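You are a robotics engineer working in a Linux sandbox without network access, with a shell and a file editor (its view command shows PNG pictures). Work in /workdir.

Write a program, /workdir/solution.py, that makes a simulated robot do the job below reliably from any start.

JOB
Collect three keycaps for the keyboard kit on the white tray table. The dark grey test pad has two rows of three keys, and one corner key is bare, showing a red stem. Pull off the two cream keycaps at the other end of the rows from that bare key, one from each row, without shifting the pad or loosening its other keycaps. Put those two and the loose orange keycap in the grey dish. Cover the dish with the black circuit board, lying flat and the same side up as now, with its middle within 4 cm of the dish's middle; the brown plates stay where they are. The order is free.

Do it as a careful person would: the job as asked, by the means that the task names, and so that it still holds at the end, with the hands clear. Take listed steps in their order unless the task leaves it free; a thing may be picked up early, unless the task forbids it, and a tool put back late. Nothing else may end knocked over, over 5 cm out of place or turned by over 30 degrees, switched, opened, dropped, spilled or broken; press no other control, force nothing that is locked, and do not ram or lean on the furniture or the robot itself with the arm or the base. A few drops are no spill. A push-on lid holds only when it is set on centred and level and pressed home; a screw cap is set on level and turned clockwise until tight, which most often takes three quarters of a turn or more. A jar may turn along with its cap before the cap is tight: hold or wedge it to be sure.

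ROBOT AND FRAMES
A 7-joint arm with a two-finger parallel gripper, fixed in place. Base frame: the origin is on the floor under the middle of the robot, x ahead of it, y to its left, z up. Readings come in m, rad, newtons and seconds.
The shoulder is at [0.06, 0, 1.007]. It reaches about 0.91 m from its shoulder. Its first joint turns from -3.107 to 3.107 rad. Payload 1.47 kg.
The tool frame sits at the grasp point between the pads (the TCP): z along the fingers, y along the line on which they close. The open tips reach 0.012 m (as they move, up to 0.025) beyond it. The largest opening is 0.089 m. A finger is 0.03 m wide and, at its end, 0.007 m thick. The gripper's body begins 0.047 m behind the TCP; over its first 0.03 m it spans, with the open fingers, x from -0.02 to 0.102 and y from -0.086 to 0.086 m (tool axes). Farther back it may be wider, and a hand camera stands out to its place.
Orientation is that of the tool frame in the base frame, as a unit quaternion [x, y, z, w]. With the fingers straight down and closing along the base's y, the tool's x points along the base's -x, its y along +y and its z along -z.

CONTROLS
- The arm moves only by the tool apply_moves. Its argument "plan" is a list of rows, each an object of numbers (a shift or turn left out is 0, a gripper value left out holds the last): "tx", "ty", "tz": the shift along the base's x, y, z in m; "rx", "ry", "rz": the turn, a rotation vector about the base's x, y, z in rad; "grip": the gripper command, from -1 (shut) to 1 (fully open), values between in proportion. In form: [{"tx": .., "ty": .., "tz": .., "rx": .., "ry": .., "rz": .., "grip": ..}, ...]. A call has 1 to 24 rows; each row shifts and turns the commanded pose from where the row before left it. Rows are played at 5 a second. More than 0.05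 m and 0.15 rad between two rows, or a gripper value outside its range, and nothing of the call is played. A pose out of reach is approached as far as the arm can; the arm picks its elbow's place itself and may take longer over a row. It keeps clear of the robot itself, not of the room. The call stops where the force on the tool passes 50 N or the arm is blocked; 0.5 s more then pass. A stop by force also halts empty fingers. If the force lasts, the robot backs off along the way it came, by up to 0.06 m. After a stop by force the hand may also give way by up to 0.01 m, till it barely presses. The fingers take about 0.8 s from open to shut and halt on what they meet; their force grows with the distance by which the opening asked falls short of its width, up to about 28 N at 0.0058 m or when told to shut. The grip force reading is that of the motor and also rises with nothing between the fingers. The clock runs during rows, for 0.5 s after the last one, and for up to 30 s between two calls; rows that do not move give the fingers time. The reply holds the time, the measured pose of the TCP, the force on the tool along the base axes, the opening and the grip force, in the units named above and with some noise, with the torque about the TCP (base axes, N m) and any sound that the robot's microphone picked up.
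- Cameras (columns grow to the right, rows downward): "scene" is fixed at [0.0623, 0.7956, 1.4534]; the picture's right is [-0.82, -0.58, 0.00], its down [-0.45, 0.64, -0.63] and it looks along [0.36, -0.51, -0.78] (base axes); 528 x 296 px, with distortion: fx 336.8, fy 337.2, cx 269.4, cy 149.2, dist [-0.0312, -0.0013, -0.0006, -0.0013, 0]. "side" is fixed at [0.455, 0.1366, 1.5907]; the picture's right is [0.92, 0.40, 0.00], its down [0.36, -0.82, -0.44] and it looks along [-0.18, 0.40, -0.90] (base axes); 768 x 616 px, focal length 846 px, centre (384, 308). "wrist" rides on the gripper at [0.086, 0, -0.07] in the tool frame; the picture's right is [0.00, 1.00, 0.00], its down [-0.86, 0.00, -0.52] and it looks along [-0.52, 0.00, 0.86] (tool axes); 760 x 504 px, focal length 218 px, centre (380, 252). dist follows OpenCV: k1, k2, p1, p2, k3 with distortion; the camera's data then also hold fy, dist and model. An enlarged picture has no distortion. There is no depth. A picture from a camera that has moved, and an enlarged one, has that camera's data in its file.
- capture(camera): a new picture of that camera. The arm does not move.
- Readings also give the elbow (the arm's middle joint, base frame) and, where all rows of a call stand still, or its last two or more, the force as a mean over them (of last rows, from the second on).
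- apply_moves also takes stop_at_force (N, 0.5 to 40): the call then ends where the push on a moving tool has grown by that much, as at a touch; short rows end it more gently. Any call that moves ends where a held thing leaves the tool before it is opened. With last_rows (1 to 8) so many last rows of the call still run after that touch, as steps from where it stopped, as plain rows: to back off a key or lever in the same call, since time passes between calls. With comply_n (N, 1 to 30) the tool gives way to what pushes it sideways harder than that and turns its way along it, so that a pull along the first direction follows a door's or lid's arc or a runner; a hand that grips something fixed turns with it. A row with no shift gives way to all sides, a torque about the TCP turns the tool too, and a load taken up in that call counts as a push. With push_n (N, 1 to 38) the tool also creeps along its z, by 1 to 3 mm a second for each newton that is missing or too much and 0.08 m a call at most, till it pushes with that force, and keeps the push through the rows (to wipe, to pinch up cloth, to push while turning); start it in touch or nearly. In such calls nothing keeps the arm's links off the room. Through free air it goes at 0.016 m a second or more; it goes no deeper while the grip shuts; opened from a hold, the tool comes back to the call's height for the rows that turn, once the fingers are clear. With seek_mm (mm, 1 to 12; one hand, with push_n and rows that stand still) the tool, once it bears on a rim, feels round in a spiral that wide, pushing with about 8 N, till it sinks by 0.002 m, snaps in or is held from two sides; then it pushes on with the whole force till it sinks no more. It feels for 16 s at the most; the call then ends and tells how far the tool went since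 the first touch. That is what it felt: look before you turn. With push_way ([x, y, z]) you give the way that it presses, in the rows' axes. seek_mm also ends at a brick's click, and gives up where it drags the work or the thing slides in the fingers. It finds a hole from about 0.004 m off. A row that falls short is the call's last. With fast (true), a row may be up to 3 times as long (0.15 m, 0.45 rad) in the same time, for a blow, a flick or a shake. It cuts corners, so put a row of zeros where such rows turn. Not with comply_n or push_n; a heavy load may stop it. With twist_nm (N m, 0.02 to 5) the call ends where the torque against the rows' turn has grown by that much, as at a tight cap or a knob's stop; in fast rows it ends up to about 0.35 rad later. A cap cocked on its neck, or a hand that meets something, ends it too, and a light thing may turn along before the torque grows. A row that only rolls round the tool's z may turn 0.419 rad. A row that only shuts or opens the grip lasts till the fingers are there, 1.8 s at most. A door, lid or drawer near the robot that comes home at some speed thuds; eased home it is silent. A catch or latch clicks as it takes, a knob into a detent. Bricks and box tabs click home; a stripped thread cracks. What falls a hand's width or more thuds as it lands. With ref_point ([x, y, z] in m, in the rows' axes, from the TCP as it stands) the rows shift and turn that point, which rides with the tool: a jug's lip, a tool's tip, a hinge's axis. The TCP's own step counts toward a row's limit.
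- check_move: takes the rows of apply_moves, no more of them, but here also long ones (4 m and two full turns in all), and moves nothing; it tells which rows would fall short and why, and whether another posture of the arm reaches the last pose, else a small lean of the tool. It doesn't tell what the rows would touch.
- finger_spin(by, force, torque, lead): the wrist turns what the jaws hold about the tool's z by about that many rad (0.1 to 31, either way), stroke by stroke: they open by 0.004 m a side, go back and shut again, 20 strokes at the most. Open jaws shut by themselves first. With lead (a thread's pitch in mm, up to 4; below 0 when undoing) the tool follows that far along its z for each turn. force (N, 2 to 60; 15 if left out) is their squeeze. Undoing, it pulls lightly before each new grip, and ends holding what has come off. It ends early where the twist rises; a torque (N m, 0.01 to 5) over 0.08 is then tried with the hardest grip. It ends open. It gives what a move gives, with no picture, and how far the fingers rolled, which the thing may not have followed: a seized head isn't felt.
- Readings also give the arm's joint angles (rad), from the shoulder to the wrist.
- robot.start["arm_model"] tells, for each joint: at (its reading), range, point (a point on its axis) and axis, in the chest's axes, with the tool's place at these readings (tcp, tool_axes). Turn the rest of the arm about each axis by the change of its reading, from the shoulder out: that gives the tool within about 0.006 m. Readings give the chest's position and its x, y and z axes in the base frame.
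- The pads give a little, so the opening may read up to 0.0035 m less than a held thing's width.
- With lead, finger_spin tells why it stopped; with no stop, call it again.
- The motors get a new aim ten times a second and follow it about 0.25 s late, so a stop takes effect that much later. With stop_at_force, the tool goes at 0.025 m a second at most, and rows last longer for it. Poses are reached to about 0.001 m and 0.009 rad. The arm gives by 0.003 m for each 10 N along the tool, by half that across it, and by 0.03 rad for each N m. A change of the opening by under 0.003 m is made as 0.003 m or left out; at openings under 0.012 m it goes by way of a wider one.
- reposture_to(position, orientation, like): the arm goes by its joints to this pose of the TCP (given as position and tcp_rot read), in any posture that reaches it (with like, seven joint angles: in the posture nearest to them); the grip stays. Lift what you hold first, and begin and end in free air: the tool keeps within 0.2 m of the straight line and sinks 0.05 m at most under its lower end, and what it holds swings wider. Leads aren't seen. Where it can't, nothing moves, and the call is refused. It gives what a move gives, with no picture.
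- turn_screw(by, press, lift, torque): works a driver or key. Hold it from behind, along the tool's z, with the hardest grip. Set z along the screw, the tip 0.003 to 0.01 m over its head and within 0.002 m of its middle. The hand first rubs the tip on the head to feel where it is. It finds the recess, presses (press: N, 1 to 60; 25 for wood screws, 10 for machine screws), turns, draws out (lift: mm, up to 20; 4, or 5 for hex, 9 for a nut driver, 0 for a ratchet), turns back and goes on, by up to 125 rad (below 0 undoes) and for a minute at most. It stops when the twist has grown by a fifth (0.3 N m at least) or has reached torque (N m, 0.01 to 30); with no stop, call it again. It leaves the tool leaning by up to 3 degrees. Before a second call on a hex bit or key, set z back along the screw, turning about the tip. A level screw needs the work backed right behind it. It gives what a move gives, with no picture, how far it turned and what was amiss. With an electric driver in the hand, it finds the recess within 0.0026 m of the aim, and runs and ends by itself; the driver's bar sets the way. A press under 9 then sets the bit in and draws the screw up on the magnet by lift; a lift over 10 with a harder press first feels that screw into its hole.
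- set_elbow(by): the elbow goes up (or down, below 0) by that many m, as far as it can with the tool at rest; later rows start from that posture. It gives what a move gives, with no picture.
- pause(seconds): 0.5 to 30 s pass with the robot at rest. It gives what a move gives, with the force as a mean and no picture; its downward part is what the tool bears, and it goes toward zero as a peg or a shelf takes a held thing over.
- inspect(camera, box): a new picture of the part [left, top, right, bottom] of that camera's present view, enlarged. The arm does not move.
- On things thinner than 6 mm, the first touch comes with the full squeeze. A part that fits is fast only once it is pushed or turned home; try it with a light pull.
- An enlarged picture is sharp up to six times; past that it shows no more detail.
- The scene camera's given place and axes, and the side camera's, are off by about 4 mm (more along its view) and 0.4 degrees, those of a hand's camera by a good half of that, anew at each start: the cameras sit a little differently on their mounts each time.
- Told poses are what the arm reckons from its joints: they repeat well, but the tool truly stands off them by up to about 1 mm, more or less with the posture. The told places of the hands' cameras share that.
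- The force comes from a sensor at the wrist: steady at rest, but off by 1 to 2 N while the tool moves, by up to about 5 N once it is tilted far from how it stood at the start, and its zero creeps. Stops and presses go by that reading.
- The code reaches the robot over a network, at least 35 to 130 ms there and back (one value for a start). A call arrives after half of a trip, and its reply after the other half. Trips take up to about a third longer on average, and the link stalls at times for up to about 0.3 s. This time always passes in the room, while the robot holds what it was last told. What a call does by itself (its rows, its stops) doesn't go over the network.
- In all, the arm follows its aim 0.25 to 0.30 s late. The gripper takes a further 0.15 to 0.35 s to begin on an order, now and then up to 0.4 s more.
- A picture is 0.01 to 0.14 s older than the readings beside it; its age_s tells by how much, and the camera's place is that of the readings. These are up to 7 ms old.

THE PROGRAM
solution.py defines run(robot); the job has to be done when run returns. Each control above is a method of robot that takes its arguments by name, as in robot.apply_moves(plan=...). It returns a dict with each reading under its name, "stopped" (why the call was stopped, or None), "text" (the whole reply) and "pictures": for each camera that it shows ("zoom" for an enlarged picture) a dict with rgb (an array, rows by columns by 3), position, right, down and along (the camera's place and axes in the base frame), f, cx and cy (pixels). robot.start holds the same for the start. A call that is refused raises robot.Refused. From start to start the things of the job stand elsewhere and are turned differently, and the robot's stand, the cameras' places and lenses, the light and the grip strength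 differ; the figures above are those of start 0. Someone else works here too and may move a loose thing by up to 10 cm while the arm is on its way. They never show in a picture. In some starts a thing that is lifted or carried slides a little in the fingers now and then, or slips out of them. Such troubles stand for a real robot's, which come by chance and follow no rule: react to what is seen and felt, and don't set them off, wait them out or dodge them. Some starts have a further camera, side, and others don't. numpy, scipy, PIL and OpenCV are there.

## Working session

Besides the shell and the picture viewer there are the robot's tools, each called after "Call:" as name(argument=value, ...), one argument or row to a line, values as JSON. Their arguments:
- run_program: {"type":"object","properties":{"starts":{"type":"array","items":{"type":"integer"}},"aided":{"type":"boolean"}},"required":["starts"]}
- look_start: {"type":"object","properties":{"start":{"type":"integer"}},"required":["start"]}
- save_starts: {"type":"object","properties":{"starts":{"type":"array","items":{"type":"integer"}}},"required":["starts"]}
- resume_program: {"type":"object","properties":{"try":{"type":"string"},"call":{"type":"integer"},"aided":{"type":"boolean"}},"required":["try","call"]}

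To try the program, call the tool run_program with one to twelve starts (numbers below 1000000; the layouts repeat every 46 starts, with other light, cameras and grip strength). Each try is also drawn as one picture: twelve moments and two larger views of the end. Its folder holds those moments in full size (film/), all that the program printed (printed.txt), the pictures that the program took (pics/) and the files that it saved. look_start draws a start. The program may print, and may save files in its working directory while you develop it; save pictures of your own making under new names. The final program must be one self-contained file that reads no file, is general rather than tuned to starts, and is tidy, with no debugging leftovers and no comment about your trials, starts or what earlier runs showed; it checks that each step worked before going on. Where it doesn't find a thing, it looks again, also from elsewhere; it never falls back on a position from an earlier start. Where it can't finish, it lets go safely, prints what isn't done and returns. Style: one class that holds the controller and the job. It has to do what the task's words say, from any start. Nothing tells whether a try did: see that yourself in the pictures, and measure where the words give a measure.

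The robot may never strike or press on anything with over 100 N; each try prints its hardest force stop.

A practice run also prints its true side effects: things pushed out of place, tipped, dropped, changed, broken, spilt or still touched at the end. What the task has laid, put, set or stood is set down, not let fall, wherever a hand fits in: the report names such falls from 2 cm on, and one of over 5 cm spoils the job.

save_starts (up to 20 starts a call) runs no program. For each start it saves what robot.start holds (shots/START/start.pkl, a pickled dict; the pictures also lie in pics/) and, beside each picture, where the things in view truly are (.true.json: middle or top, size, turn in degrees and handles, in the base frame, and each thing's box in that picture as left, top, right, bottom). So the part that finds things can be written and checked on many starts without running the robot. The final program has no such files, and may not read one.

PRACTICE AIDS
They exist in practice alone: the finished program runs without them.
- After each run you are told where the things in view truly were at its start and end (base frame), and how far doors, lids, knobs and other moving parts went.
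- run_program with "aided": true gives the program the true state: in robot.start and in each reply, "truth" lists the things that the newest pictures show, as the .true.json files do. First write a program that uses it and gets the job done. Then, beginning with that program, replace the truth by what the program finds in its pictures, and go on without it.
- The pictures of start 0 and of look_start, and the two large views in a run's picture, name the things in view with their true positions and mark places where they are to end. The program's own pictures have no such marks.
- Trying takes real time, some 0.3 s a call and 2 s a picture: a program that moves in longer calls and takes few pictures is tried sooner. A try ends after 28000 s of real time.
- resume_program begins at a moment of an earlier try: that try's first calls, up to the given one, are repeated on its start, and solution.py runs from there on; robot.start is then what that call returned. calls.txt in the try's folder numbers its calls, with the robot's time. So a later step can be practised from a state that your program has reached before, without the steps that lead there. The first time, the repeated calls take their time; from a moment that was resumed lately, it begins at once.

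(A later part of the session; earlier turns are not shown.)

```bash
cd /workdir; sed -n 420,790p dev/sol.py
```

```text
                middle, axes = moved(change)
                gaps = []
                for view, (pixels, model, across, _) in zip(views, edges):
                    planes = (middle + model[:, 2:] * axes[:, 2], axes)
                    gaps.append(((self.onto_plane(view, pixels, planes) - model[:, :2]) * across).sum(1))
                return np.r_[np.concatenate(gaps) / (0.15 * reach), change / freedom]

            fit = least_squares(misfit, np.zeros(6), loss="cauchy", x_scale=[0.001] * 3 + [0.01] * 3)
            pose = moved(fit.x)
        return (np.abs(fit.fun[:-6]) < 2.5).sum() / sum(edge[3] for edge in edges), pose

    # ------------------------------------------------------ tray, board and dish

    def spot_board(self, view, middle, half, spacing, heights):
        """The board's rough pose in a view, searched at several heights, and its score."""
        return max((self.match_outline(view, BOARD_OUTLINE, self.lifted(middle, height), half, spacing,
                                       np.radians(np.arange(0, 360, 6)), 0, 1) for height in heights),
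                   key=lambda match: match[0])

    def fit_board(self, views, pose, may_tilt=False):
        tilt = 1.0 if may_tilt else 1e-5
        return self.fit_outline(views, BOARD_OUTLINE, pose, 0, 1, BOARD_THICKNESS,
                                np.array([1, 1, 0.05, tilt, tilt, 1]))

    def board_sightings(self):
        """Places that may hold the board: first by the start pictures, then all round."""
        heights = self.position[2] - np.array([0.31, 0.25, 0.19])
        matches = [self.spot_board(self.as_view(picture), self.shoulder(), 0.8, 0.005, heights)
                   for picture in self.robot.start["pictures"].values()]
        for score, pose in sorted(matches, key=lambda match: -match[0]):
            if score > 0.65:
                yield pose[0]
        start = np.arctan2(*(self.position - self.shoulder())[1::-1])
        for turn in (0, 0.6, 1.2, 0.3, -0.6, -1.2):
            yield self.lifted(self.shoulder() + 0.45 * self.yawed(start + turn)[:, 0], heights[1])

    def find_tray(self):
        """Find the board, and from it the tray and the height of its floor."""
        height = self.position[2]
        for place in self.board_sightings():
            self.move(self.within_reach(self.lifted(place, height)))
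            view = self.look()
            score, pose = self.spot_board(view, place, 0.25, 0.004, place[2] + np.arange(-0.06, 0.07, 0.02))
            if score < 0.7:
                continue
            close = self.look(pose[0], 0.13)
            for _ in range(2):
                agreement, pose = self.fit_board([close], pose)
            if agreement < 0.7:
                continue
            self.board = self.plates = pose
            self.level = pose[0][2] - BOARD_HEIGHT
            if self.spot_tray(view):
                return True
        return False

    def spot_tray(self, view):
        outline = self.rounded_box(TRAY_HALF, 0.012)
        score, pose = self.match_outline(view, outline, self.lifted(self.board[0], self.level + TRAY_RIM_HEIGHT),
                                         0.2, 0.004, np.radians(np.arange(0, 180, 2)), 2, -1, 0.6)
        if score > 0.45:
            self.tray = pose
        return score > 0.45

    def fit_tray(self, view):
        """Set the tray's rim right where a view shows it."""
        agreement, pose = self.fit_outline([view], self.rounded_box(TRAY_HALF, 0.012), self.tray, 2, -1, 0.0,
                                           np.array([0.003, 0.003, 1e-6, 1e-5, 1e-5, 0.002]))
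        if agreement > 0.5:
            self.tray = pose

    def spot_dish(self, view, middle, half, least_seen=0.75):
        """The pose of the dish's rim near a place in a view, or None."""
        score, pose = self.match_outline(
            view, self.rounded_box(DISH_HALF, 0.01), self.lifted(middle, self.level + DISH_HEIGHT), half, 0.0015,
            np.radians(np.arange(0, 180, 3)), 1, 0, least_seen)
        return pose if score > 0.6 else None

    def find_dish(self):
        """Find the dish with a free hand. Returns a close view of it, or None."""
        for wide in self.surveys() if self.dish is None else [None]:
            if wide is not None:
                self.dish = self.spot_dish(wide, self.tray[0], 0.2)
            if self.dish is not None:
                view = self.view_from_above(self.dish[0], 0.11, 0.11)
                self.dish = self.spot_dish(view, self.dish[0], 0.05)
                if self.dish is not None:
                    return view
                if wide is None:
                    return self.find_dish()
        return None

    def track_dish(self, mask=None):
        """Find the dish again without leaving the place, as when something is held.

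        Returns how far it lies from where it was last seen, or None if no camera shows it.
        """
        before, view = self.dish[0], self.look()
        if mask is not None:
            self.hide(view, mask)
        pose = self.spot_dish(view, before, 0.12, 0.45)
        if pose is None:
            sightings = (self.spot_dish(fixed, before, 0.13, 0.6) for fixed in self.fixed_views(before, 0.2))
            pose = next((found for found in sightings if found is not None), None)
        if pose is None:
            return None
        turn = self.wrap(self.yaw_of(pose[1]) - self.yaw_of(self.dish[1]), np.pi)
        self.dish = pose[0], self.dish[1] @ self.yawed(turn)
        return np.linalg.norm(pose[0] - before) + 0.05 * abs(turn)

    # ------------------------------------------------------------------- the pad

    @staticmethod
    def redness(image):
        red, green, blue = np.moveaxis(np.log(image + 6), -1, 0)
        return red - np.maximum(green, blue) - 0.8 * np.abs(green - blue)

    def spot_pad(self, view):
        """The pad's rough pose in a wide view, from a red stem beside light caps on a dark case."""
        spacing = 0.001
        places = self.grid(self.lifted(self.tray[0], self.level + PAD_HEIGHT + KEY_HEIGHT), 0.28, spacing)
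        image, seen = self.sample(view, places)
        seen &= self.box_distance(places, self.tray, TRAY_HALF) < 0.02
        red = cv2.GaussianBlur(self.redness(image), (0, 0), 1.2) * seen
        shade = np.log(cv2.blur(image.mean(2), (7, 7)) + 10)
        case = np.array([(x, y) for x in np.arange(-0.03, 0.031, 0.01) for y in (0.028, 0.058)]
                        + [(x, y) for x in (-0.036, 0.036) for y in np.arange(-0.01, 0.03, 0.01)])
        turns = np.array([self.yawed(yaw) for yaw in np.radians(np.arange(0, 360, 3))])
        layout = np.einsum("aij,nj->ani", turns[:, :2, :2], np.vstack([OTHER_KEYS, case]) - BARE_KEY)
        best = (1.0, None)
        for row, column in np.argwhere((red == cv2.dilate(red, np.ones((9, 9)))) & (red > 0.25)):
            for nudge in self.grid(np.zeros(3), 0.002, 0.002).reshape(-1, 3):
                index = np.round((layout + nudge[:2]) / spacing).astype(int) + (column, row)
                index = np.clip(index, 0, len(shade) - 1)
                caps, dark = np.split(shade[index[..., 1], index[..., 0]], [len(OTHER_KEYS)], 1)
                scores = ((caps.min(1) + caps.mean(1)) / 2 - np.percentile(dark, 90, axis=1)
                          + min(red[row, column], 0.5))
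                if scores.max() > best[0]:
                    axes = turns[np.argmax(scores)]
                    best = (scores.max(), (places[row, column] + nudge - axes @ self.lifted(BARE_KEY), axes))
        return best[1]

    def find_legends(self, view):
        """The pixels of the digits that a view shows on the pad, and their keys."""
        spacing = 0.00015
        places = self.grid(self.pad[0], 0.042, spacing, self.pad[1])
        image, seen = self.sample(view, places)
        shade = cv2.GaussianBlur(image.mean(2), (0, 0), 1.0)
        paper = cv2.morphologyEx(shade, cv2.MORPH_CLOSE, cv2.getStructuringElement(cv2.MORPH_ELLIPSE, (17, 17)))
        ink = 1 - shade / (paper + 1)
        count, labels, stats, _ = cv2.connectedComponentsWithStats((ink > 0.22).astype(np.uint8))
        light, digits = np.percentile(paper, 90), []
        for label in range(1, count):
            width, height = stats[label, 2:4] * spacing
            if 0.0025 < width < 0.008 and 0.0045 < height < 0.009 and stats[label, 4] * spacing ** 2 > 4e-6:
                blot = cv2.dilate((labels == label).astype(np.uint8), np.ones((5, 5), np.uint8)) > 0
                ground = paper[blot]
                if ground.min() > 0.6 * ground.max() and ground.mean() > 0.45 * light and seen[blot].all():
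                    digits.append(np.average(places[blot], 0, np.maximum(ink[blot] - 0.08, 0)))
        keys = np.vstack([END_KEYS, OTHER_KEYS])
        offsets = ((np.reshape(digits, (-1, 3)) - self.pad[0]) @ self.pad[1])[:, None, :2] - keys
        pairs = max((np.argwhere(np.linalg.norm(offsets - shift, axis=2) < 0.003)
                     for shift in offsets.reshape(-1, 2) if np.linalg.norm(shift) < KEY_PITCH / 2),
                    key=len, default=np.zeros((0, 2), int))
        return self.project(view, np.reshape(digits, (-1, 3))[pairs[:, 0]]), keys[pairs[:, 1]]

    def fit_pad(self, sightings):
        """Fit the pad's pose together with the wrist camera's true place on its mount.

        Returns the usual misfit of the digits, the pose and the change to the camera.
        """
        def moved(change):
            return self.pad[0] + change[6:9], Rotation.from_rotvec(change[9:]).as_matrix() @ self.pad[1]

        def misfit(change):
            gaps = [self.onto_plane(self.corrected(view, change[:6]), pixels, moved(change)) - keys
                    for view, pixels, keys in sightings]
            return np.r_[np.vstack(gaps).ravel() / 0.0002,
                         (self.camera_fix + change[:6]) / ([0.002] * 3 + [0.004] * 3)]

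        fit = least_squares(misfit, np.zeros(12), x_scale=0.001)
        fit = least_squares(misfit, fit.x, x_scale=0.001, loss="cauchy", f_scale=1.5)
        return 0.0002 * np.median(np.abs(fit.fun[:-6])), moved(fit.x), fit.x[:6]

    def measure_pad(self):
        """Look at the keys from three sides; this also calibrates the wrist camera."""
        middle, yaw = self.pad[0], self.yaw_of(self.pad[1])
        side = min((1, -1), key=lambda side: self.wrist_turn(middle, yaw)[1]
                   + 9 * self.crosses_stop(middle, yaw, side * np.pi))
        sightings = []
        for turn, height in ((0, 0.12), (0, 0.06), (np.pi / 2, 0.06), (np.pi, 0.06)):
            self.travel(self.within_reach(middle + height * UP), self.tool(self.yawed(yaw + side * turn)))
            view = self.look(middle, 0.05)
            pixels, keys = self.find_legends(view)
            if len(keys) >= 3:
                sightings.append((view, pixels, keys))
        if len(sightings) < 3:
            return False
        misfit, pose, change = self.fit_pad(sightings)
        if misfit > 0.0004:
            return False
        self.pad = pose
        self.camera_fix = self.camera_fix + change
        return True

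    def crosses_stop(self, position, heading, turn):
        """Whether the last joint would meet its stop in a turn that starts at a heading."""
        joint = self.wrap(np.arctan2(*(position - self.shoulder())[1::-1]) - heading - np.pi)
        return abs(joint - turn) > np.pi

    def track_pad(self, view, least):
        """Follow a small shift of the pad in a close view. Returns whether it is still there."""
        pixels, keys = self.find_legends(view)
        if len(keys) < least:
            return False
        shifts = self.onto_plane(view, pixels, self.pad) - keys
        shift = np.median(shifts, axis=0)
        if np.linalg.norm(shift) > 0.005 or np.median(np.linalg.norm(shifts - shift, axis=1)) > 0.0008:
            return False
        self.pad = self.pad[0] + self.pad[1] @ self.lifted(shift), self.pad[1]
        return True

    def find_pad(self):
        """Find and measure the pad. Returns a close view of its keys, or None."""
        if self.pad:
            view = self.view_from_above(self.pad[0], 0.08, 0.05, self.pad[1])
            if self.track_pad(view, 3):
                return view
        for wide in self.surveys():
            self.pad = self.spot_pad(wide)
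            if self.pad and self.measure_pad():
                return self.look(self.pad[0], 0.05)
        self.pad = None
        return None

    def capped_ends(self, view):
        """The end keys whose red stems do not show."""
        def red_area(key):
            stem = self.pad[0] + self.pad[1] @ self.lifted(key, -0.006)
            image, _ = self.sample(view, self.grid(stem, 0.007, 0.0005, self.pad[1]))
            return (self.redness(image) > 0.35).sum() * 0.0005 ** 2

        return [key for key in END_KEYS if red_area(key) < 0.3 * red_area(BARE_KEY)]

    def plan_pull(self, capped, failed):
        """Choose an end key, the free side of it that the hand leans to, and the lean.

        Beside another cap, only a strong lean lets one finger past the top edge
        while the other gets below the skirt.
        """
        along, across, normal = self.pad[1].T
        options = []
        for key in capped:
            top, side = self.pad[0] + self.pad[1] @ self.lifted(key), np.sign(key[1])
            leans = [26] if len(capped) == 2 else [15, 12, 9]
            ways = [(side * across, -along, lean, 0.1 * side + abs(lean - leans[0]) / 2) for lean in leans]
            for outward, aside, lean, cost in ways + [(-along, side * across, 26, 2)]:
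                lean = np.radians(lean)
                pointing = -np.cos(lean) * normal - np.sin(lean) * outward
                cost += 1000 * max(self.overreach(top - 0.035 * pointing, pointing), 0)
                cost += sum(1.5 for old, way in failed if (old == key).all() and way @ outward > 0.9)
                options.append((cost, key, outward, aside, lean))
        return min(options, key=lambda option: option[0])[1:]

    def pinch_cap(self, key, outward, aside, lean):
        """Pinch a seated cap with a leaning hand whose lower fingertip stands on the pad's case.

        Returns whether the cap is held.
        """
        normal, opening = self.pad[1][:, 2], 0.0225
        tilt = Rotation.from_rotvec(lean * np.cross(normal, outward))
        pointing, closing = tilt.apply(-normal), tilt.apply(outward)
        middle = (CAP_WIDTH - CAP_TOP_WIDTH) / 4 * np.cos(lean) + CAP_HEIGHT / 2 * np.sin(lean)
        corner = middle + opening / 2 + FINGER_THICKNESS
        depth = (KEY_HEIGHT - corner * np.sin(lean)) / np.cos(lean) + 0.0006

        def tips():
            return (self.pad[0] + self.pad[1] @ self.lifted(key) + 0.007 * aside
                    + middle * closing + depth * pointing)

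        def short_of(distance):
            return tips() - (distance + self.tip_reach(opening)) * pointing

        axes = np.array([aside, np.cross(normal, aside), normal]).T
        rotation = tilt * self.tool(min((axes, axes @ self.yawed(np.pi)), key=lambda choice: (
            self.wrist_turn(tips(), self.yaw_of(choice))[1] + 5 * (choice[:, 0] @ aside < 0))))
        self.set_opening(opening)
        if not (self.move(short_of(0.03), rotation, step=0.02, tolerance=0.0015)
                and self.track_pad(self.look(self.pad[0], 0.045), 2)
                and self.move(short_of(depth + 0.003), rotation, step=0.008, tolerance=0.0007)):
            return False
        self.free_force = self.force()
        error = self.touch_down(tips(), -pointing, 0.005)
        if not -0.0045 < error < 0.003:
            return False
        self.play([self.row(((opening - CAP_WIDTH) / 2 * np.tan(lean) + 0.0002) * pointing)])
        self.set_opening(0.011)
        if 0.0145 < self.opening < 0.0205:
            return True
        self.set_opening(opening)
        return False

    def rock_cap_loose(self, outward, angle):
        """Lever the pinched cap about the fingertip on the case, then draw it off its stem.

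        Returns whether it came free of the pad.
        """
        normal, start, rotation = self.pad[1][:, 2], self.position, self.rotation
        turn, cap = angle * np.cross(normal, outward), self.tips
        closing = self.rotation.apply([0, 1, 0])
        closing *= np.sign(closing @ outward)
        self.pivot(cap + (self.opening / 2 + FINGER_THICKNESS) * closing, turn, np.zeros(3), 4)
        self.pivot(cap + 0.003 * normal, -turn, 0.002 * normal, 3)
        self.play([self.row(0.0015 * normal)] * 3)
        if (self.force() - self.free_force) @ normal > -1.4:
            return True
        self.move(start, rotation, step=0.001, tolerance=0.0007)
        return False

    def pull_cap(self, capped, failed):
        """Pull one end cap. Returns whether it hangs in the upright hand, clear of the keys."""
        key, outward, aside, lean = self.plan_pull(capped, failed)
        failed.append((key, outward))
        pulled = self.pinch_cap(key, outward, aside, lean)
        if pulled and not any(self.rock_cap_loose(outward, np.radians(angle)) for angle in (5, 8)):
            self.set_opening(0.0225)
            pulled = False
        if not pulled:
            self.move(self.position - 0.025 * self.rotation.apply(UP), step=0.008)
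            return False
        self.move(self.position + (self.carry_height() + 0.004 - self.tips[2]) * UP, step=0.005)
        self.move(self.lifted(self.tips, self.carry_height() + self.tip_reach(self.opening)),
                  self.tool(self.yawed(self.heading)), step=0.02)
        return self.opening > 0.0125

    def carry_height(self):
        """A height for the fingertips that lets a held cap just clear the keys."""
        if self.pad is None:
            return self.level + PAD_HEIGHT + KEY_HEIGHT + 0.011
        corners = self.pad[0] + self.lifted(self.rounded_box(KEY_PITCH * np.array([1.5, 1]), 0)) @ self.pad[1].T
        return corners[:, 2].max() + 0.011

    # ---------------------------------------------------------------- loose caps

    @staticmethod
    def orangeness(image):
        red, green, blue = np.moveaxis(np.log(image + 8), -1, 0)
        return np.minimum(red - blue, 3.5 * (red - green)) - 2 * np.maximum(red - green - 0.85, 0)

    def pad_case(self):
        return self.pad[0] + self.pad[1] @ (PAD_MIDDLE - KEY_HEIGHT * UP), self.pad[1]

    def floor_at(self, point):
        """The height of whatever a small thing at this place lies on."""
        if self.dish and self.box_distance(point, self.dish, DISH_HALF) < 0:
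            return self.level + DISH_FLOOR
        if self.pad and self.box_distance(point, self.pad_case(), PAD_HALF) < 0:
            middle, axes = self.pad_case()
            return middle[2] - (point - middle)[:2] @ axes[:2, 2] / axes[2, 2]
        if self.box_distance(point, self.plates, PLATES_HALF) < -0.004:
            return self.level + BOARD_HEIGHT
        return self.level

    def clearance(self, points, floor, others):
        """The distance of points from everything that stands higher than a floor."""
        things = [(-self.box_distance(points, self.tray, TRAY_HALF - TRAY_RIM_WIDTH), TRAY_RIM_HEIGHT),
                  (self.box_distance(points, self.plates, PLATES_HALF), BOARD_HEIGHT)]
        if self.dish:
            wall = np.maximum(self.box_distance(points, self.dish, DISH_HALF + 0.001),
                              -self.box_distance(points, self.dish, DISH_HALF - DISH_WALL))
            things.append((wall, DISH_HEIGHT))
```

```bash
cd /workdir; sed -n 790,1106p dev/sol.py; cat dev/hook.py dev/build.sh dev/lg.sh dev/off.py
```

```text
            things.append((wall, DISH_HEIGHT))
        if self.pad:
            things += [(self.box_distance(points, self.pad_case(), PAD_HALF), PAD_HEIGHT),
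                       (self.box_distance(points, self.pad, KEY_PITCH * np.array([1.5, 1])), np.inf)]
        things += [(np.linalg.norm(points[..., :2] - other[:2], axis=-1) - 0.012, np.inf) for other in others]
        return np.min([distance for distance, height in things if self.level + height > floor + 0.002], 0)

    def finger_prints(self, opening):
        """Points along the edges of both fingertips, in the frame that tool() takes."""
        return np.array([(x, side * y, 0) for x in np.linspace(-0.5, 0.5, 7) * FINGER_WIDTH for side in (1, -1)
                         for y in (opening / 2, opening / 2 + FINGER_THICKNESS)])

    def spot_orange(self, view):
        """The orange cap's rough place in a wide view, or None."""
        places = self.grid(self.lifted(self.tray[0], self.level + 0.006), 0.25, 0.001)
        image, seen = self.sample(view, places)
        colour = cv2.blur(self.orangeness(image), (7, 7))
        ring = cv2.getStructuringElement(cv2.MORPH_ELLIPSE, (47, 47)).astype(np.float32)
        ring[7:-7, 7:-7] = 0
        scores = cv2.erode(colour, np.ones((5, 5))) - cv2.filter2D(colour, -1, ring / ring.sum())
        scores *= seen & (self.box_distance(places, self.tray, TRAY_HALF) < -0.01)
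        return places[np.unravel_index(np.argmax(scores), scores.shape)] if scores.max() > 0.55 else None

    def fit_cap(self, view, places, blot, floor):
        """Fit a cap's silhouette to a blot. Returns the overlap, the cap's foot and its yaw."""
        spacing, eye = np.linalg.norm(places[0, 1] - places[0, 0]), view["position"]
        corners = np.array([(x * width / 2, y * width / 2, z) for x in (1, -1) for y in (1, -1)
                            for width, z in ((CAP_WIDTH, 0), (CAP_TOP_WIDTH, CAP_HEIGHT))])
        start = self.lifted(places[blot].mean(0), floor)

        def mismatch(guess):
            rays = start + self.lifted(guess) / 1000 + corners @ self.yawed(guess[2] / 10).T - eye
            flat = eye[:2] + rays[:, :2] * (places[0, 0, 2] - eye[2]) / rays[:, 2:]
            hull = cv2.convexHull(np.round((flat - places[0, 0, :2]) / spacing * 16).astype(np.int32))
            shape = cv2.fillConvexPoly(np.zeros(blot.shape, np.uint8), hull, 1, cv2.LINE_8, 4) > 0
            return 1 - (shape & blot).sum() / (shape | blot).sum()

        guess = min((np.array([0, 0, turn]) for turn in np.arange(0, 15.7, 1.5)), key=mismatch)
        fit = minimize(mismatch, guess, method="Nelder-Mead", options={
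            "initial_simplex": guess + 1.5 * np.eye(4, 3, -1), "xatol": 0.05, "fatol": 1e-3})
        return 1 - fit.fun, start + self.lifted(fit.x) / 1000, fit.x[2] / 10

    def measure_orange(self, view, near):
        """The orange cap's foot and yaw in a close view, or None."""
        floor = self.floor_at(near)
        places = self.grid(self.lifted(near, floor + CAP_HEIGHT / 2), 0.035, 0.0003)
        image, seen = self.sample(view, places)
        colour = cv2.GaussianBlur(self.orangeness(image), (0, 0), 1) * seen
        colour *= self.box_distance(places, self.tray, TRAY_HALF) < -0.003
        blots = (colour > max(0.6 * np.percentile(colour, 98) + 0.1, 0.6)).astype(np.uint8)
        blots = cv2.morphologyEx(blots, cv2.MORPH_OPEN, np.ones((5, 5), np.uint8))
        contours = cv2.findContours(blots, cv2.RETR_EXTERNAL, cv2.CHAIN_APPROX_SIMPLE)[0]
        if not contours:
            return None
        blot = cv2.drawContours(np.zeros_like(blots), [max(contours, key=cv2.contourArea)], 0, 1, -1) > 0
        overlap, foot, yaw = self.fit_cap(view, places, blot, floor)
        return (foot, yaw) if overlap > 0.65 else None

    def plan_grasp(self, foot, yaw, others, failed):
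        """The grasp nearest to square and centred that leaves room for the fingers."""
        best = (np.inf,)
        for quarter in range(4):
            effort = 0.3 * self.wrist_turn(foot, yaw + quarter * np.pi / 2)[1]
            for skew in np.radians(np.arange(-45, 46, 5)):
                axes = self.yawed(yaw + quarter * np.pi / 2 + skew)
                opening = CAP_WIDTH * (np.cos(skew) + abs(np.sin(skew))) + 0.008
                for offset in np.arange(-0.01, 0.0101, 0.002):
                    place = foot + offset * axes[:, 0]
                    room = self.clearance(place + self.finger_prints(opening) @ axes.T, foot[2], others).min()
                    cost = (effort + 12 * abs(skew) + 400 * abs(offset) + 5000 * max(0.003 - room, 0)
                            + 100 * max(0.01 - room, 0) + 5000 * max(self.overreach(place + 0.025 * UP), 0))
                    cost += sum(20 for spot, turn in failed if np.linalg.norm(spot - place) < 0.005
                                and abs(self.wrap(turn - self.yaw_of(axes), np.pi)) < 0.3)
                    if cost < best[0]:
                        best = (cost, place, axes, opening)
        return best[1:]

    def pick_cap(self, near, measure, failed):
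        """Pick up the loose cap near a place. Returns whether it hangs in the fingers."""
        view = self.view_from_above(near, 0.07, 0.06)
        self.fit_tray(view)
        cap = measure(view, near)
        for _ in range(3):
            if cap is None:
                return False
            place, axes, opening = self.plan_grasp(*cap, [], failed)
            self.set_opening(0.06)
            if not self.travel(self.lifted(place, self.carry_height() + 0.03), self.tool(axes)):
                failed.append((place, self.yaw_of(axes)))
                return False
            planned, cap = cap, measure(self.look(cap[0], 0.045), cap[0])
            if cap is not None and np.linalg.norm(cap[0] - planned[0]) < 0.004:
                break
        else:
            return False
        failed.append((place, self.yaw_of(axes)))
        place = place + axes[:, 1] * ((cap[0] - planned[0]) @ axes[:, 1])
        self.set_opening(opening)
        self.move(place + (0.022 + self.tip_reach(opening)) * UP, self.tool(axes), step=0.01, tolerance=0.0007)
        if self.touch_down(place) > 0.004:
            return False
        self.play([self.row(0.0008 * UP)])
        self.set_opening(0)
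        if self.opening < 0.007:
            self.set_opening(opening)
            return False
        self.move(self.lifted(self.position, self.carry_height() + self.tip_reach(self.opening)), step=0.008)
        return self.opening > 0.007

    def plan_release(self, opening):
        """The free place in the dish, in its own frame, and the tool's axes for letting go there."""
        middle, frame = self.dish
        others = [middle + frame @ spot for spot in self.in_dish]
        footprint = np.vstack([self.finger_prints(opening), self.finger_prints(0)])
        best = (np.inf,)
        for quarter in range(4):
            axes = frame @ self.yawed(quarter * np.pi / 2)
            effort = self.wrist_turn(middle, self.yaw_of(axes))[1]
            for spot in self.grid(np.zeros(3), 0.036, 0.003).reshape(-1, 3):
                place = middle + frame @ spot
                room = self.clearance(place + footprint @ axes.T, self.level + DISH_FLOOR, others).min()
                cost = (effort + 2000 * max(0.009 - room, 0) + 5000 * max(self.overreach(place + 0.03 * UP), 0)
                        - (0 if others else 60 * np.linalg.norm(spot)))
                if cost < best[0] and self.box_distance(place, self.dish, DISH_HALF) < -0.015:
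                    best = (cost, spot, axes)
        return best[1:]

    def put_in_dish(self):
        """Carry the held cap low to the dish and set it down. Returns whether it got there."""
        held = self.opening
        release = held + 0.007
        for _ in range(4):
            spot, axes = self.plan_release(release)
            arrived = self.move(self.lifted(self.dish[0] + self.dish[1] @ spot, self.position[2]),
                                self.tool(axes), step=0.02)
            if self.opening < 0.0125 < held:
                return False
            drift = self.track_dish()
            if arrived and drift is not None and drift < 0.006:
                break
        self.touch_down(self.lifted(self.position, self.level + DISH_FLOOR), doubt=0.008)
        self.set_opening(release)
        self.in_dish.append(spot + self.dish[1].T @ axes @ [0, 0, 0])
        self.move(self.position + 0.03 * UP, step=0.01)
        return True

    # ----------------------------------------------------------------- the board

    def measure_board(self):
        """Measure the board's whole pose from two sides. Returns whether it was seen well."""
        middle, axes = self.board
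        axes = self.easiest(middle, self.yawed(self.yaw_of(axes)))
        views = []
        for side in sorted((1, -1), key=lambda side: side * axes[:, 1] @ (middle - self.position)):
            place = middle + 0.02 * axes[:, 0] + side * 0.04 * axes[:, 1] + 0.12 * UP
            self.travel(self.within_reach(place), self.tool(axes))
            views.append(self.look(middle, 0.125))
        score, pose = self.spot_board(views[1], middle, 0.04, 0.002, self.level + np.array([0.005, 0.018]))
        if score < 0.55:
            return False
        for _ in range(3):
            agreement, pose = self.fit_board(views, pose, may_tilt=True)
        if agreement > 0.6:
            self.board = pose
        return agreement > 0.6

    def find_board(self):
        if self.measure_board():
            return True
        for view in self.surveys():
            score, pose = self.spot_board(view, self.tray[0], 0.2, 0.003, self.level + np.array([0.005, 0.018]))
            if score > 0.65:
                self.board = pose
                if self.measure_board():
                    return True
        return False

    def lift_board(self, along):
        """Pinch the board by its long edges, no deeper than it is thick, and lift it."""
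        middle, axes = self.board
        if self.tilt_of(axes) < np.radians(2):
            axes = self.yawed(self.yaw_of(axes))
        normal, spot = axes[:, 2], middle + along * axes[:, 0]
        rotation = self.tool(self.easiest(spot, axes))
        self.set_opening(0.066)
        if not self.travel(spot + (0.025 + self.tip_reach(0.066)) * normal, rotation):
            return False
        agreement, pose = self.fit_board([self.look()], (middle, axes))
        if agreement < 0.6 or np.linalg.norm((pose[0] - middle)[:2]) > 0.004:
            return False
        self.move(spot + (0.008 + self.tip_reach(0.066)) * normal, rotation, step=0.01, tolerance=0.0006)
        rest = self.force()
        error = self.touch_down(spot, normal)
        if abs(error) > 0.0045:
            return False
        spot = spot + error * normal
        self.play([self.row(0.002 * normal)])
        for depth in BOARD_THICKNESS + np.array([0.0003, 0.0009]):
            self.set_opening(0.084)
            self.move(spot + (self.tip_reach(BOARD_WIDTH) - depth) * normal, rotation, 0.003, 0.0004)
            self.set_opening(BOARD_WIDTH - 0.008)
            if (self.force() - rest) @ normal > 0.6:
                break
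        if abs(self.opening - BOARD_WIDTH) > 0.003:
            self.set_opening(FULL_OPENING)
            return False
        self.grasp = (self.rotation.inv().apply(middle + error * normal - self.position),
                      self.rotation.inv().as_matrix() @ axes)
        self.play([self.row(0.002 * normal)] * 3)
        height = self.level + DISH_HEIGHT + 0.006 + self.tip_reach(BOARD_WIDTH)
        self.move(self.lifted(self.position, max(height, self.position[2])), step=0.004)
        self.move(self.lifted(self.position, height), self.tool(self.yawed(self.heading)), step=0.004)
        return abs(self.opening - BOARD_WIDTH) < 0.003

    def held_board(self):
        return self.position + self.rotation.apply(self.grasp[0]), self.rotation.as_matrix() @ self.grasp[1]

    def plan_cover(self, axes):
        """Where to grip a board along its length, where to lay its middle, and how it is turned there."""
        middle, frame = self.dish
        frame = frame @ self.yawed(np.pi * (frame[:, 0] @ axes[:, 0] < 0))
        height = self.level + DISH_HEIGHT + 0.025
        points = self.lifted(self.along_outline(BOARD_OUTLINE, 0.01)[0])

        def cost(choice):
            along, shift = choice
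            place = middle + shift * frame[:, 0]
            room = self.clearance(place + points @ frame.T, self.level + DISH_HEIGHT, []).min()
            return (abs(along - 0.003) + abs(shift) + 10 * max(0.004 - room, 0)
                    + 20 * max(self.overreach(self.lifted(place + along * frame[:, 0], height)), 0))

        grips = np.arange(-0.045, 0.036, 0.004) if self.grasp is None else [-self.grasp[0] @ self.grasp[1][:, 0]]
        along, shift = min(((along, shift) for along in grips for shift in np.arange(-0.021, 0.022, 0.003)), key=cost)
        return along, middle + shift * frame[:, 0], frame

    def lay_board(self):
        """Carry the board just above the rim and set it down on the dish."""
        for _ in range(4):
            along, place, frame = self.plan_cover(self.held_board()[1])
            rotation = Rotation.from_matrix(frame @ self.grasp[1].T)
            self.move(self.lifted(place + along * frame[:, 0], self.position[2]), rotation, step=0.012)
            if abs(self.opening - BOARD_WIDTH) > 0.003:
                return
            middle, axes = self.held_board()
            drift = self.track_dish(middle + self.lifted(BOARD_OUTLINE * [1.03, 1.06]) @ axes.T)
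            if drift is None or drift < 0.008:
                break
        self.touch_down(self.lifted(self.position, self.level + DISH_HEIGHT))
        self.board = self.held_board()
        self.set_opening(FULL_OPENING)
        self.move(self.position + 0.02 * UP, step=0.005)

    def dish_is_covered(self):
        middle, axes = self.board
        return (np.linalg.norm((middle - self.dish[0])[:2]) < 0.032 and self.tilt_of(axes) < np.radians(3)
                and abs(middle[2] - self.dish[0][2] - BOARD_THICKNESS) < 0.004)

    # ------------------------------------------------------------------- the job

    def collect_cream_caps(self):
        failed = []
        for attempt in range(9):
            view = self.find_pad()
            if view is None:
                return False
            capped = self.capped_ends(view)
            if not capped:
                return True
            if self.pull_cap(capped, failed):
                self.put_in_dish()
        return False

    def collect_orange_cap(self):
        failed = []
        for attempt in range(5):
            for view in self.surveys():
                self.spot_tray(view)
                self.dish = self.spot_dish(view, self.tray[0], 0.2) or self.dish
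                near = self.spot_orange(view)
                if near is not None:
                    break
            else:
                return False
            if self.box_distance(near, self.dish, DISH_HALF) < 0:
                return True
            if self.pick_cap(near, self.measure_orange, failed):
                self.put_in_dish()
        return False

    def cover_dish(self):
        for attempt in range(5):
            self.grasp = None
            if attempt == 0 and self.find_dish() is None:
                return False
            if not self.find_board():
                return False
            if attempt:
                middle, axes = self.board
                self.track_dish(middle + self.lifted(BOARD_OUTLINE * [1.03, 1.06]) @ axes.T)
                if self.dish_is_covered():
                    return True
            if self.lift_board(self.plan_cover(self.board[1])[0]):
                self.lay_board()
        return False

    def run(self):
        if not self.find_tray():
            print("Not done: the tray was not found.")
            return
        self.find_dish()
        print("cream", self.collect_cream_caps())
        print("orange", self.collect_orange_cap())
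        print("cover", self.cover_dish())


def run(robot):
    KeycapJob(robot).run()


# ======================= practice-only logging =======================
import time as _time, traceback as _tb
_LOG = open("log.txt", "w")
def _fmt(v):
    if isinstance(v, dict): return "view" if "rgb" in v else str(list(v))
    if isinstance(v, Rotation): return "R(%.0f,tilt %.1f)" % (np.degrees(KeycapJob.yaw_of((v*FINGERS_DOWN.inv()).as_matrix())), np.degrees(KeycapJob.tilt_of((v*FINGERS_DOWN.inv()).as_matrix())))
    if isinstance(v, np.ndarray):
        if v.shape == (3, 3): return "A(%.1f,tilt %.1f)" % (np.degrees(KeycapJob.yaw_of(v)), np.degrees(KeycapJob.tilt_of(v)))
        return str(np.round(v, 4).tolist()) if v.size < 8 else "arr%s" % (v.shape,)
    if isinstance(v, (tuple, list)): return "(" + ",".join(_fmt(x) for x in v[:8]) + ")"
    if isinstance(v, (float, np.floating)): return "%.4f" % v
    return str(v)[:40]
class _Spy:
    WATCH = ("orange keycap", "grey test dish", "black circuit board", "six-key test pad", "keycap one", "keycap four", "keycap two", "keycap five")
    def __init__(s, robot): s._r = robot; s.start = robot.start; s.Refused = robot.Refused; s.n = 0; s.T = {}; s.see(robot.start)
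    def see(s, o):
        for t in o.get("truth", []) or []:
            if t["name"] in s.WATCH and "centre" in t:
                v = (t["centre"], t.get("yaw"), t.get("tilt")); old = s.T.get(t["name"])
                if old is None or np.abs(np.subtract(old[0], v[0])).max() > 0.0011 or abs((old[2] or 0)-(v[2] or 0)) > 1:
                    print("      TRUTH", t["name"], v, file=_LOG); s.T[t["name"]] = v
    def __getattr__(s, name):
        f = getattr(s._r, name)
        def call(**kw):
            o = f(**kw); s.n += 1
            if "position" in o:
                print("    #%d %s%s t%.0f p%s F%s M%s w%.4f g%.0f j7 %.2f%s%s" % (s.n, name[:5], len(kw.get("plan", [])) or "", o["clock"], o["position"], o.get("mean force", o["ft_force"]), o["wrist_torque"], o["gripper_width"], o["gripper_force"], o["joint angles"][6],
                      " STOP " + o["stopped"][:60] if o["stopped"] else "", "".join(" SOUND %s" % v for k, v in o.items() if "sound" in k or "heard" in k)), file=_LOG, flush=True)
            else: print("    #%d %s %s" % (s.n, name, kw), file=_LOG, flush=True)
            s.see(o); return o
        return call
def _trace(name):
    f = getattr(KeycapJob, name)
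    def g(self, *a, **k):
        r = f(self, *a, **k); print("%s -> %s" % (name, _fmt(r)), file=_LOG, flush=True); return r
    setattr(KeycapJob, name, g)
for _n in """match_outline fit_outline spot_pad fit_pad measure_pad capped_ends track_pad plan_pull pinch_cap rock_cap_loose pull_cap spot_orange fit_cap plan_grasp pick_cap plan_release
 put_in_dish track_dish touch_down measure_board lift_board plan_cover lay_board dish_is_covered find_tray dish_contents spot_cream""".split():
    if hasattr(KeycapJob, _n): _trace(_n)
def run(robot):
    job = KeycapJob(_Spy(robot))
    try: globals().get("_main", KeycapJob.run)(job)
    except Exception: print("".join(l for l in _tb.format_exc().splitlines(True) if "solution.py" in l or not l.startswith(" ")))
    print("t=%.0f calls=%d level=%s" % (job.reading["clock"], job.robot.n, job.level))
#!/bin/sh
# usage: build.sh [extra.py]  -> solution.py with logging
cd /workdir; cat dev/sol.py dev/hook.py $1 > solution.py; python3 -m py_compile solution.py && echo built
#!/bin/sh
# usage: lg.sh run [from_call to_call]  : compact log
r=$(ls -d /workdir/runs/$1* | tail -1)
if [ -z "$2" ]; then awk '/^    #/{n=$1; if ($0 ~ /SOUND|left the tool/) {s=$0; sub(/.*(SOUND|STOP)/,"",s); print "   " n " " substr(s,1,50)}; next} /^match_outline|^fit_outline/{next} {print n, $0}' $r/log.txt | cut -c1-170
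else awk -v a=$2 -v b=$3 '/^    #/{n=substr($1,2)+0} n>=a && n<=b' $r/log.txt | sed 's/stopped in row/row/; s/the force on the tool changed by as much/touch/' | cut -c1-190; fi
import sys,time,types; sys.path.insert(0,'/workdir/dev')
from dat import *
from common import load,pic
from sol import *
np.set_printoptions(suppress=True,precision=4,linewidth=200)
def job(i=0):
    s,T=load(i); return KeycapJob(types.SimpleNamespace(start=s))
```

View /workdir/runs/023_start2/pics/074_wrist.png

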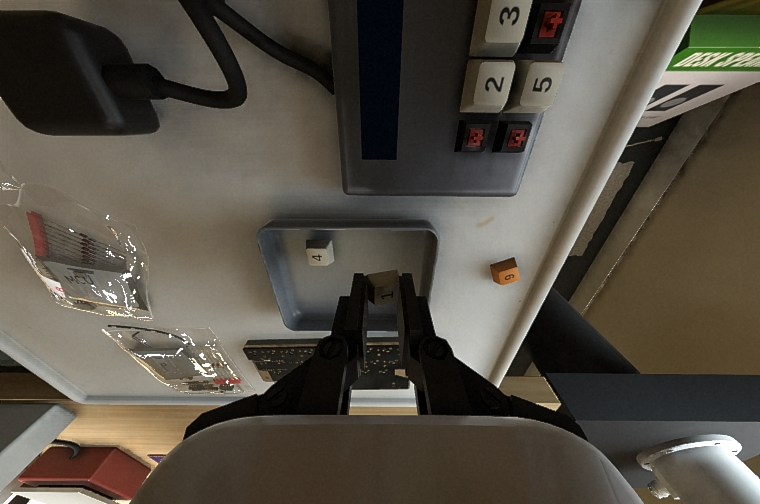

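```bash
cd /workdir; cat dev/dat.py dev/common.py; ls runs/023_start2 runs/023_start2/pics | head -150 | tr '\n' ' '; sh dev/lg.sh 023 | head -120
```

```text
import pickle,glob,numpy as np,cv2
def runs():
    return ['runs/009_start0']+sorted(glob.glob('runs/010_start*'))
def data(r): return pickle.load(open('/workdir/'+r+'/data.pkl','rb'))
def sheet(ims,cols,w,out,labels=None):
    o=[]
    for i,im in enumerate(ims):
        if im.ndim==2: im=np.dstack([im]*3)
        im=np.ascontiguousarray(np.clip(im,0,255).astype(np.uint8)[:,:,::-1]); s=w/im.shape[1]
        im=cv2.resize(im,(w,int(round(im.shape[0]*s))),interpolation=cv2.INTER_AREA if s<1 else cv2.INTER_CUBIC)
        if labels: cv2.putText(im,str(labels[i]),(3,14),0,.5,(0,255,255),1)
        o.append(im)
    H=max(i.shape[0] for i in o); o=[np.pad(i,((0,H-i.shape[0]),(0,0),(0,0))) for i in o]
    while len(o)%cols: o.append(np.zeros_like(o[0]))
    cv2.imwrite(out,np.vstack([np.hstack(o[j:j+cols]) for j in range(0,len(o),cols)]))
import json,pickle,glob,os,numpy as np,cv2
def load(i):
    s=pickle.load(open(f'/workdir/shots/{i}/start.pkl','rb'))
    T={}
    for f in glob.glob(f'/workdir/shots/{i}/pics/*.true.json'):
        for t in json.load(open(f))['things']: T.setdefault(t['name'],t)
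    return s,T
def project(c,P):
    P=np.atleast_2d(P)-np.array(c['position']); z=P@np.array(c['along']); x=P@np.array(c['right'])/z; y=P@np.array(c['down'])/z
    if 'dist' in c:
        k1,k2,p1,p2,k3=c['dist']; r=x*x+y*y; g=1+k1*r+k2*r*r+k3*r**3
        x,y=x*g+2*p1*x*y+p2*(r+2*x*x), y*g+p1*(r+2*y*y)+2*p2*x*y
    return np.stack([c['f']*x+c['cx'],c.get('fy',c['f'])*y+c['cy']],1),z
def ortho(c,x0,x1,y0,y1,z,res):
    xs=np.arange(x0,x1,res); ys=np.arange(y1,y0,-res); X,Y=np.meshgrid(xs,ys)
    uv,d=project(c,np.stack([X.ravel(),Y.ravel(),np.full(X.size,z)],1)); uv[d<0.01]=-10
    m=uv.reshape(*X.shape,2).astype(np.float32)
    return cv2.remap(c['rgb'],m[...,0]-.5,m[...,1]-.5,cv2.INTER_CUBIC)
def pic(path):
    c=json.load(open(path+'.json')); c={k:(np.array(v) if isinstance(v,list) else v) for k,v in c.items()}
    c['rgb']=cv2.imread(path+'.png')[:,:,::-1].copy(); return c
runs/023_start2: calls.txt film film.png log.txt pics printed.txt solution.py  runs/023_start2/pics: 000_scene.json 000_scene.png 000_side.json 000_side.png 000_wrist.json 000_wrist.png 002_wrist.json 002_wrist.png 003_zoom.json 003_zoom.png 006_wrist.json 006_wrist.png 008_zoom.json 008_zoom.png 011_wrist.json 011_wrist.png 013_zoom.json 013_zoom.png 015_zoom.json 015_zoom.png 018_zoom.json 018_zoom.png 020_zoom.json 020_zoom.png 021_zoom.json 021_zoom.png 025_zoom.json 025_zoom.png 044_wrist.json 044_wrist.png 053_zoom.json 053_zoom.png 056_zoom.json 056_zoom.png 074_wrist.json 074_wrist.png 076_wrist.json 076_wrist.png 078_wrist.json 078_wrist.png 087_zoom.json 087_zoom.png 090_wrist.json 090_wrist.png 093_zoom.json 093_zoom.png 099_zoom.json 099_zoom.png 103_wrist.json 103_wrist.png 107_zoom.json 107_zoom.png 112_zoom.json 112_zoom.png 125_wrist.json 125_wrist.png 127_wrist.json 127_wrist.png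 130_wrist.json 130_wrist.png 132_wrist.json 132_wrist.png 139_wrist.json 139_wrist.png 143_zoom.json 143_zoom.png 148_zoom.json 148_zoom.png 159_wrist.json 159_wrist.png 161_wrist.json 161_wrist.png 163_wrist.json 163_wrist.png 166_wrist.json 166_wrist.png 173_wrist.json 173_wrist.png 176_zoom.json 176_zoom.png 182_zoom.json 182_zoom.png 193_wrist.json 193_wrist.png 195_wrist.json 195_wrist.png 197_wrist.json 197_wrist.png 202_wrist.json 202_wrist.png 205_zoom.json 205_zoom.png 211_zoom.json 211_zoom.png 221_wrist.json 221_wrist.png 223_wrist.json 223_wrist.png 225_wrist.json 225_wrist.png 227_wrist.json 227_wrist.png 234_zoom.json 234_zoom.png 236_zoom.json 236_zoom.png 238_zoom.json 238_zoom.png 242_wrist.json 242_wrist.png 260_zoom.json 260_zoom.png 262_zoom.json 262_zoom.png 263_wrist.json 263_wrist.png 267_wrist.json 267_wrist.png 283_zoom.json 283_zoom.png 285_zoom.json 285_zoom.png 286_wrist.json 286_wrist.png 290_wrist.json 290_wrist.png 307_zoom.json 307_zoom.png 310_zoom.json 310_zoom.png 311_wrist.json 311_wrist.png 315_wrist.json 315_wrist.png 330_zoom.json 330_zoom.png 332_zoom.json 332_zoom.png 333_wrist.json 333_wrist.png        TRUTH keycap four ([0.501, 0.415, 0.765], 0.0, 0)
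       TRUTH keycap one ([0.501, 0.434, 0.765], 0.0, 0)
       TRUTH orange keycap ([0.409, 0.385, 0.744], -156.0, 0)
       TRUTH black circuit board ([0.287, 0.518, 0.747], -90.0, 0)
       TRUTH grey test dish ([0.405, 0.5, 0.749], -90.0, 0)
       TRUTH six-key test pad ([0.52, 0.45, 0.751], 0.0, 0)
       TRUTH keycap five ([0.52, 0.415, 0.765], 0.0, 0)
       TRUTH keycap two ([0.52, 0.434, 0.765], 0.0, 0)
#3 find_tray -> True
#9 spot_pad -> ([0.5167, 0.4277, 0.7691],A(-3.0,tilt 0.0))
#17 fit_pad -> (0.0001,([0.5208, 0.4253, 0.7692],A(0.2,tilt 0.6)),[-0.0011, -0.0006, -0.0003, 0.0009, -0.0034, -0.0011])
#17 measure_pad -> True
#18 capped_ends -> ([-0.019, -0.0095],[-0.019, 0.0095])
#18 plan_pull -> ([-0.019, -0.0095],[0.0042, -1.0, -0.009],[-1.0, -0.0041, -0.0046],0.4538)
#21 track_pad -> True
#26 touch_down -> 0.0012
#28 pinch_cap -> True
   #29  pop
#29       TRUTH keycap four ([0.501, 0.415, 0.766], 0.0, 5)
#30       TRUTH keycap four ([0.501, 0.416, 0.768], 0.0, 0)
#31       TRUTH keycap four ([0.501, 0.415, 0.772], 0.0, 0)
#32 rock_cap_loose -> True
#33       TRUTH keycap four ([0.501, 0.416, 0.787], 0.0, 0)
#34       TRUTH keycap four ([0.501, 0.416, 0.783], 0.0, 27)
#34 pull_cap -> True
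#34 plan_release -> ([0.021, -0.015, 0.0],A(180.0,tilt 0.0))
#35       TRUTH keycap four ([0.428, 0.525, 0.783], 0.0, 27)
#36 track_dish -> 0.0030
#37       TRUTH keycap four ([0.427, 0.525, 0.753], 0.0, 27)
#38 touch_down -> 0.0071
#39       TRUTH keycap four ([0.428, 0.523, 0.748], 0.0, 0)
#40 put_in_dish -> True
#43 track_pad -> True
#43 capped_ends -> ([-0.019, 0.0095])
#43 plan_pull -> ([-0.019, 0.0095],[-0.0042, 1.0, 0.009],[-1.0, -0.0041, -0.0046],0.2618)
#46 track_pad -> True
#50 touch_down -> 0.0010
#52 pinch_cap -> True
   #53  pop
#53       TRUTH keycap one ([0.501, 0.435, 0.766], 0.0, 4)
#54       TRUTH keycap one ([0.501, 0.436, 0.768], 0.0, 2)
#55       TRUTH keycap one ([0.501, 0.436, 0.773], 0.0, 2)
#56 rock_cap_loose -> True
#57       TRUTH keycap one ([0.501, 0.435, 0.789], 0.0, 2)
#58       TRUTH keycap one ([0.501, 0.434, 0.785], 0.0, 17)
#58 pull_cap -> True
#58 plan_release -> ([-0.021, -0.015, 0.0],A(180.0,tilt 0.0))
#59       TRUTH keycap one ([0.428, 0.477, 0.786], 0.0, 17)
#60 track_dish -> 0.0894
#60 plan_release -> ([-0.024, -0.009, 0.0],A(180.0,tilt 0.0))
#61       TRUTH keycap one ([0.379, 0.483, 0.786], 0.0, 16)
#62 track_dish -> 0.0903
#62 plan_release -> ([-0.021, -0.015, 0.0],A(180.0,tilt 0.0))
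#63       TRUTH keycap one ([0.398, 0.521, 0.786], -1.0, 17)
#64 track_dish -> 0.0000
#65       TRUTH keycap one ([0.398, 0.521, 0.755], -1.0, 16)
#66       TRUTH keycap one ([0.398, 0.521, 0.751], -1.0, 17)
#66 touch_down -> 0.0032
#67       TRUTH keycap one ([0.398, 0.521, 0.748], -1.0, 0)
#68 put_in_dish -> True
#71 track_pad -> True
#71 capped_ends -> ()
#73 spot_orange -> [0.4123, 0.3912, 0.7451]
#76 fit_cap -> (0.8928,[0.4099, 0.3859, 0.7391],0.4744)
#76 plan_grasp -> ([0.409, 0.3876, 0.7391],A(117.2,tilt 0.0),0.0260)
#80       TRUTH orange keycap ([0.369, 0.39, 0.744], -155.0, 0)
#81       TRUTH orange keycap ([0.336, 0.394, 0.744], -156.0, 0)
#81 pick_cap -> False
#84 spot_orange -> [0.3413, 0.3992, 0.7451]
#87 fit_cap -> (0.8934,[0.3375, 0.3949, 0.7391],0.4659)
#87 plan_grasp -> ([0.3375, 0.3949, 0.7391],A(116.7,tilt 0.0),0.0260)
#92 fit_cap -> (0.8427,[0.3371, 0.3948, 0.7391],0.4174)
#97 touch_down -> 0.0016
#99       TRUTH orange keycap ([0.338, 0.395, 0.745], -153.0, 1)
#100       TRUTH orange keycap ([0.338, 0.395, 0.784], -153.0, 1)
#100 pick_cap -> True
#100 plan_release -> ([-0.006, 0.018, 0.0],A(180.0,tilt 0.0))
#101       TRUTH orange keycap ([0.39, 0.494, 0.784], -90.0, 1)
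#102 track_dish -> 0.1194
#102 plan_release -> ([0.036, 0.03, 0.0],A(-93.0,tilt 0.0))
#103       TRUTH orange keycap ([0.488, 0.497, 0.783], -3.0, 1)
#104 track_dish -> 0.1199
#104 plan_release -> ([-0.006, 0.018, 0.0],A(180.0,tilt 0.0))
#105       TRUTH orange keycap ([0.39, 0.495, 0.784], -90.0, 1)
#106 track_dish -> 0.1194
#106 plan_release -> ([0.036, 0.03, 0.0],A(-93.0,tilt 0.0))
#107       TRUTH orange keycap ([0.489, 0.499, 0.784], -3.0, 1)
#108 track_dish -> 0.1194
#109       TRUTH orange keycap ([0.489, 0.499, 0.761], -3.0, 1)
#109 touch_down -> 0.0140
#111 put_in_dish -> True
#114 spot_orange -> [0.4923, 0.4992, 0.7451]
#117 fit_cap -> (0.8797,[0.4904, 0.5001, 0.7562],1.4882)
#117 plan_grasp -> ([0.4904, 0.5001, 0.7562],A(175.3,tilt 0.0),0.0260)
#122 fit_cap -> (0.8681,[0.4907, 0.5004, 0.7562],-0.0630)
#126 touch_down -> 0.0004
#128       TRUTH orange keycap ([0.489, 0.5, 0.761], -4.0, 4)
#128       TRUTH six-key test pad ([0.52, 0.452, 0.751], -1.0, 0)
#128       TRUTH keycap two ([0.52, 0.436, 0.765], -1.0, 0)
#129       TRUTH orange keycap ([0.489, 0.501, 0.784], -4.0, 4)
#129 pick_cap -> True
#129 plan_release -> ([-0.006, 0.018, 0.0],A(180.0,tilt 0.0))
#130       TRUTH orange keycap ([0.388, 0.495, 0.784], 0.0, 4)
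#131 track_dish -> 0.1189
#131 plan_release -> ([0.036, 0.03, 0.0],A(-93.0,tilt 0.0))
#132       TRUTH orange keycap ([0.489, 0.498, 0.784], 87.0, 4)
#133 track_dish -> 0.1189
#133 plan_release -> ([-0.006, 0.018, 0.0],A(180.0,tilt 0.0))
#134       TRUTH orange keycap ([0.388, 0.496, 0.784], 0.0, 3)
#135 track_dish -> 0.1194
#135 plan_release -> ([0.036, 0.03, 0.0],A(-93.0,tilt 0.0))
#136       TRUTH orange keycap ([0.489, 0.497, 0.783], 87.0, 4)
#137 track_dish -> 0.1208
#138       TRUTH orange keycap ([0.489, 0.498, 0.761], 87.0, 4)
#138 touch_down -> 0.0148
#139       TRUTH orange keycap ([0.489, 0.498, 0.76], 87.0, 0)
#140 put_in_dish -> True
#143 spot_orange -> [0.4913, 0.5022, 0.7451]
#146 fit_cap -> (0.9046,[0.4899, 0.498, 0.7562],1.5708)
#146 plan_grasp -> ([0.4899, 0.498, 0.7562],A(90.0,tilt 0.0),0.0260)
```

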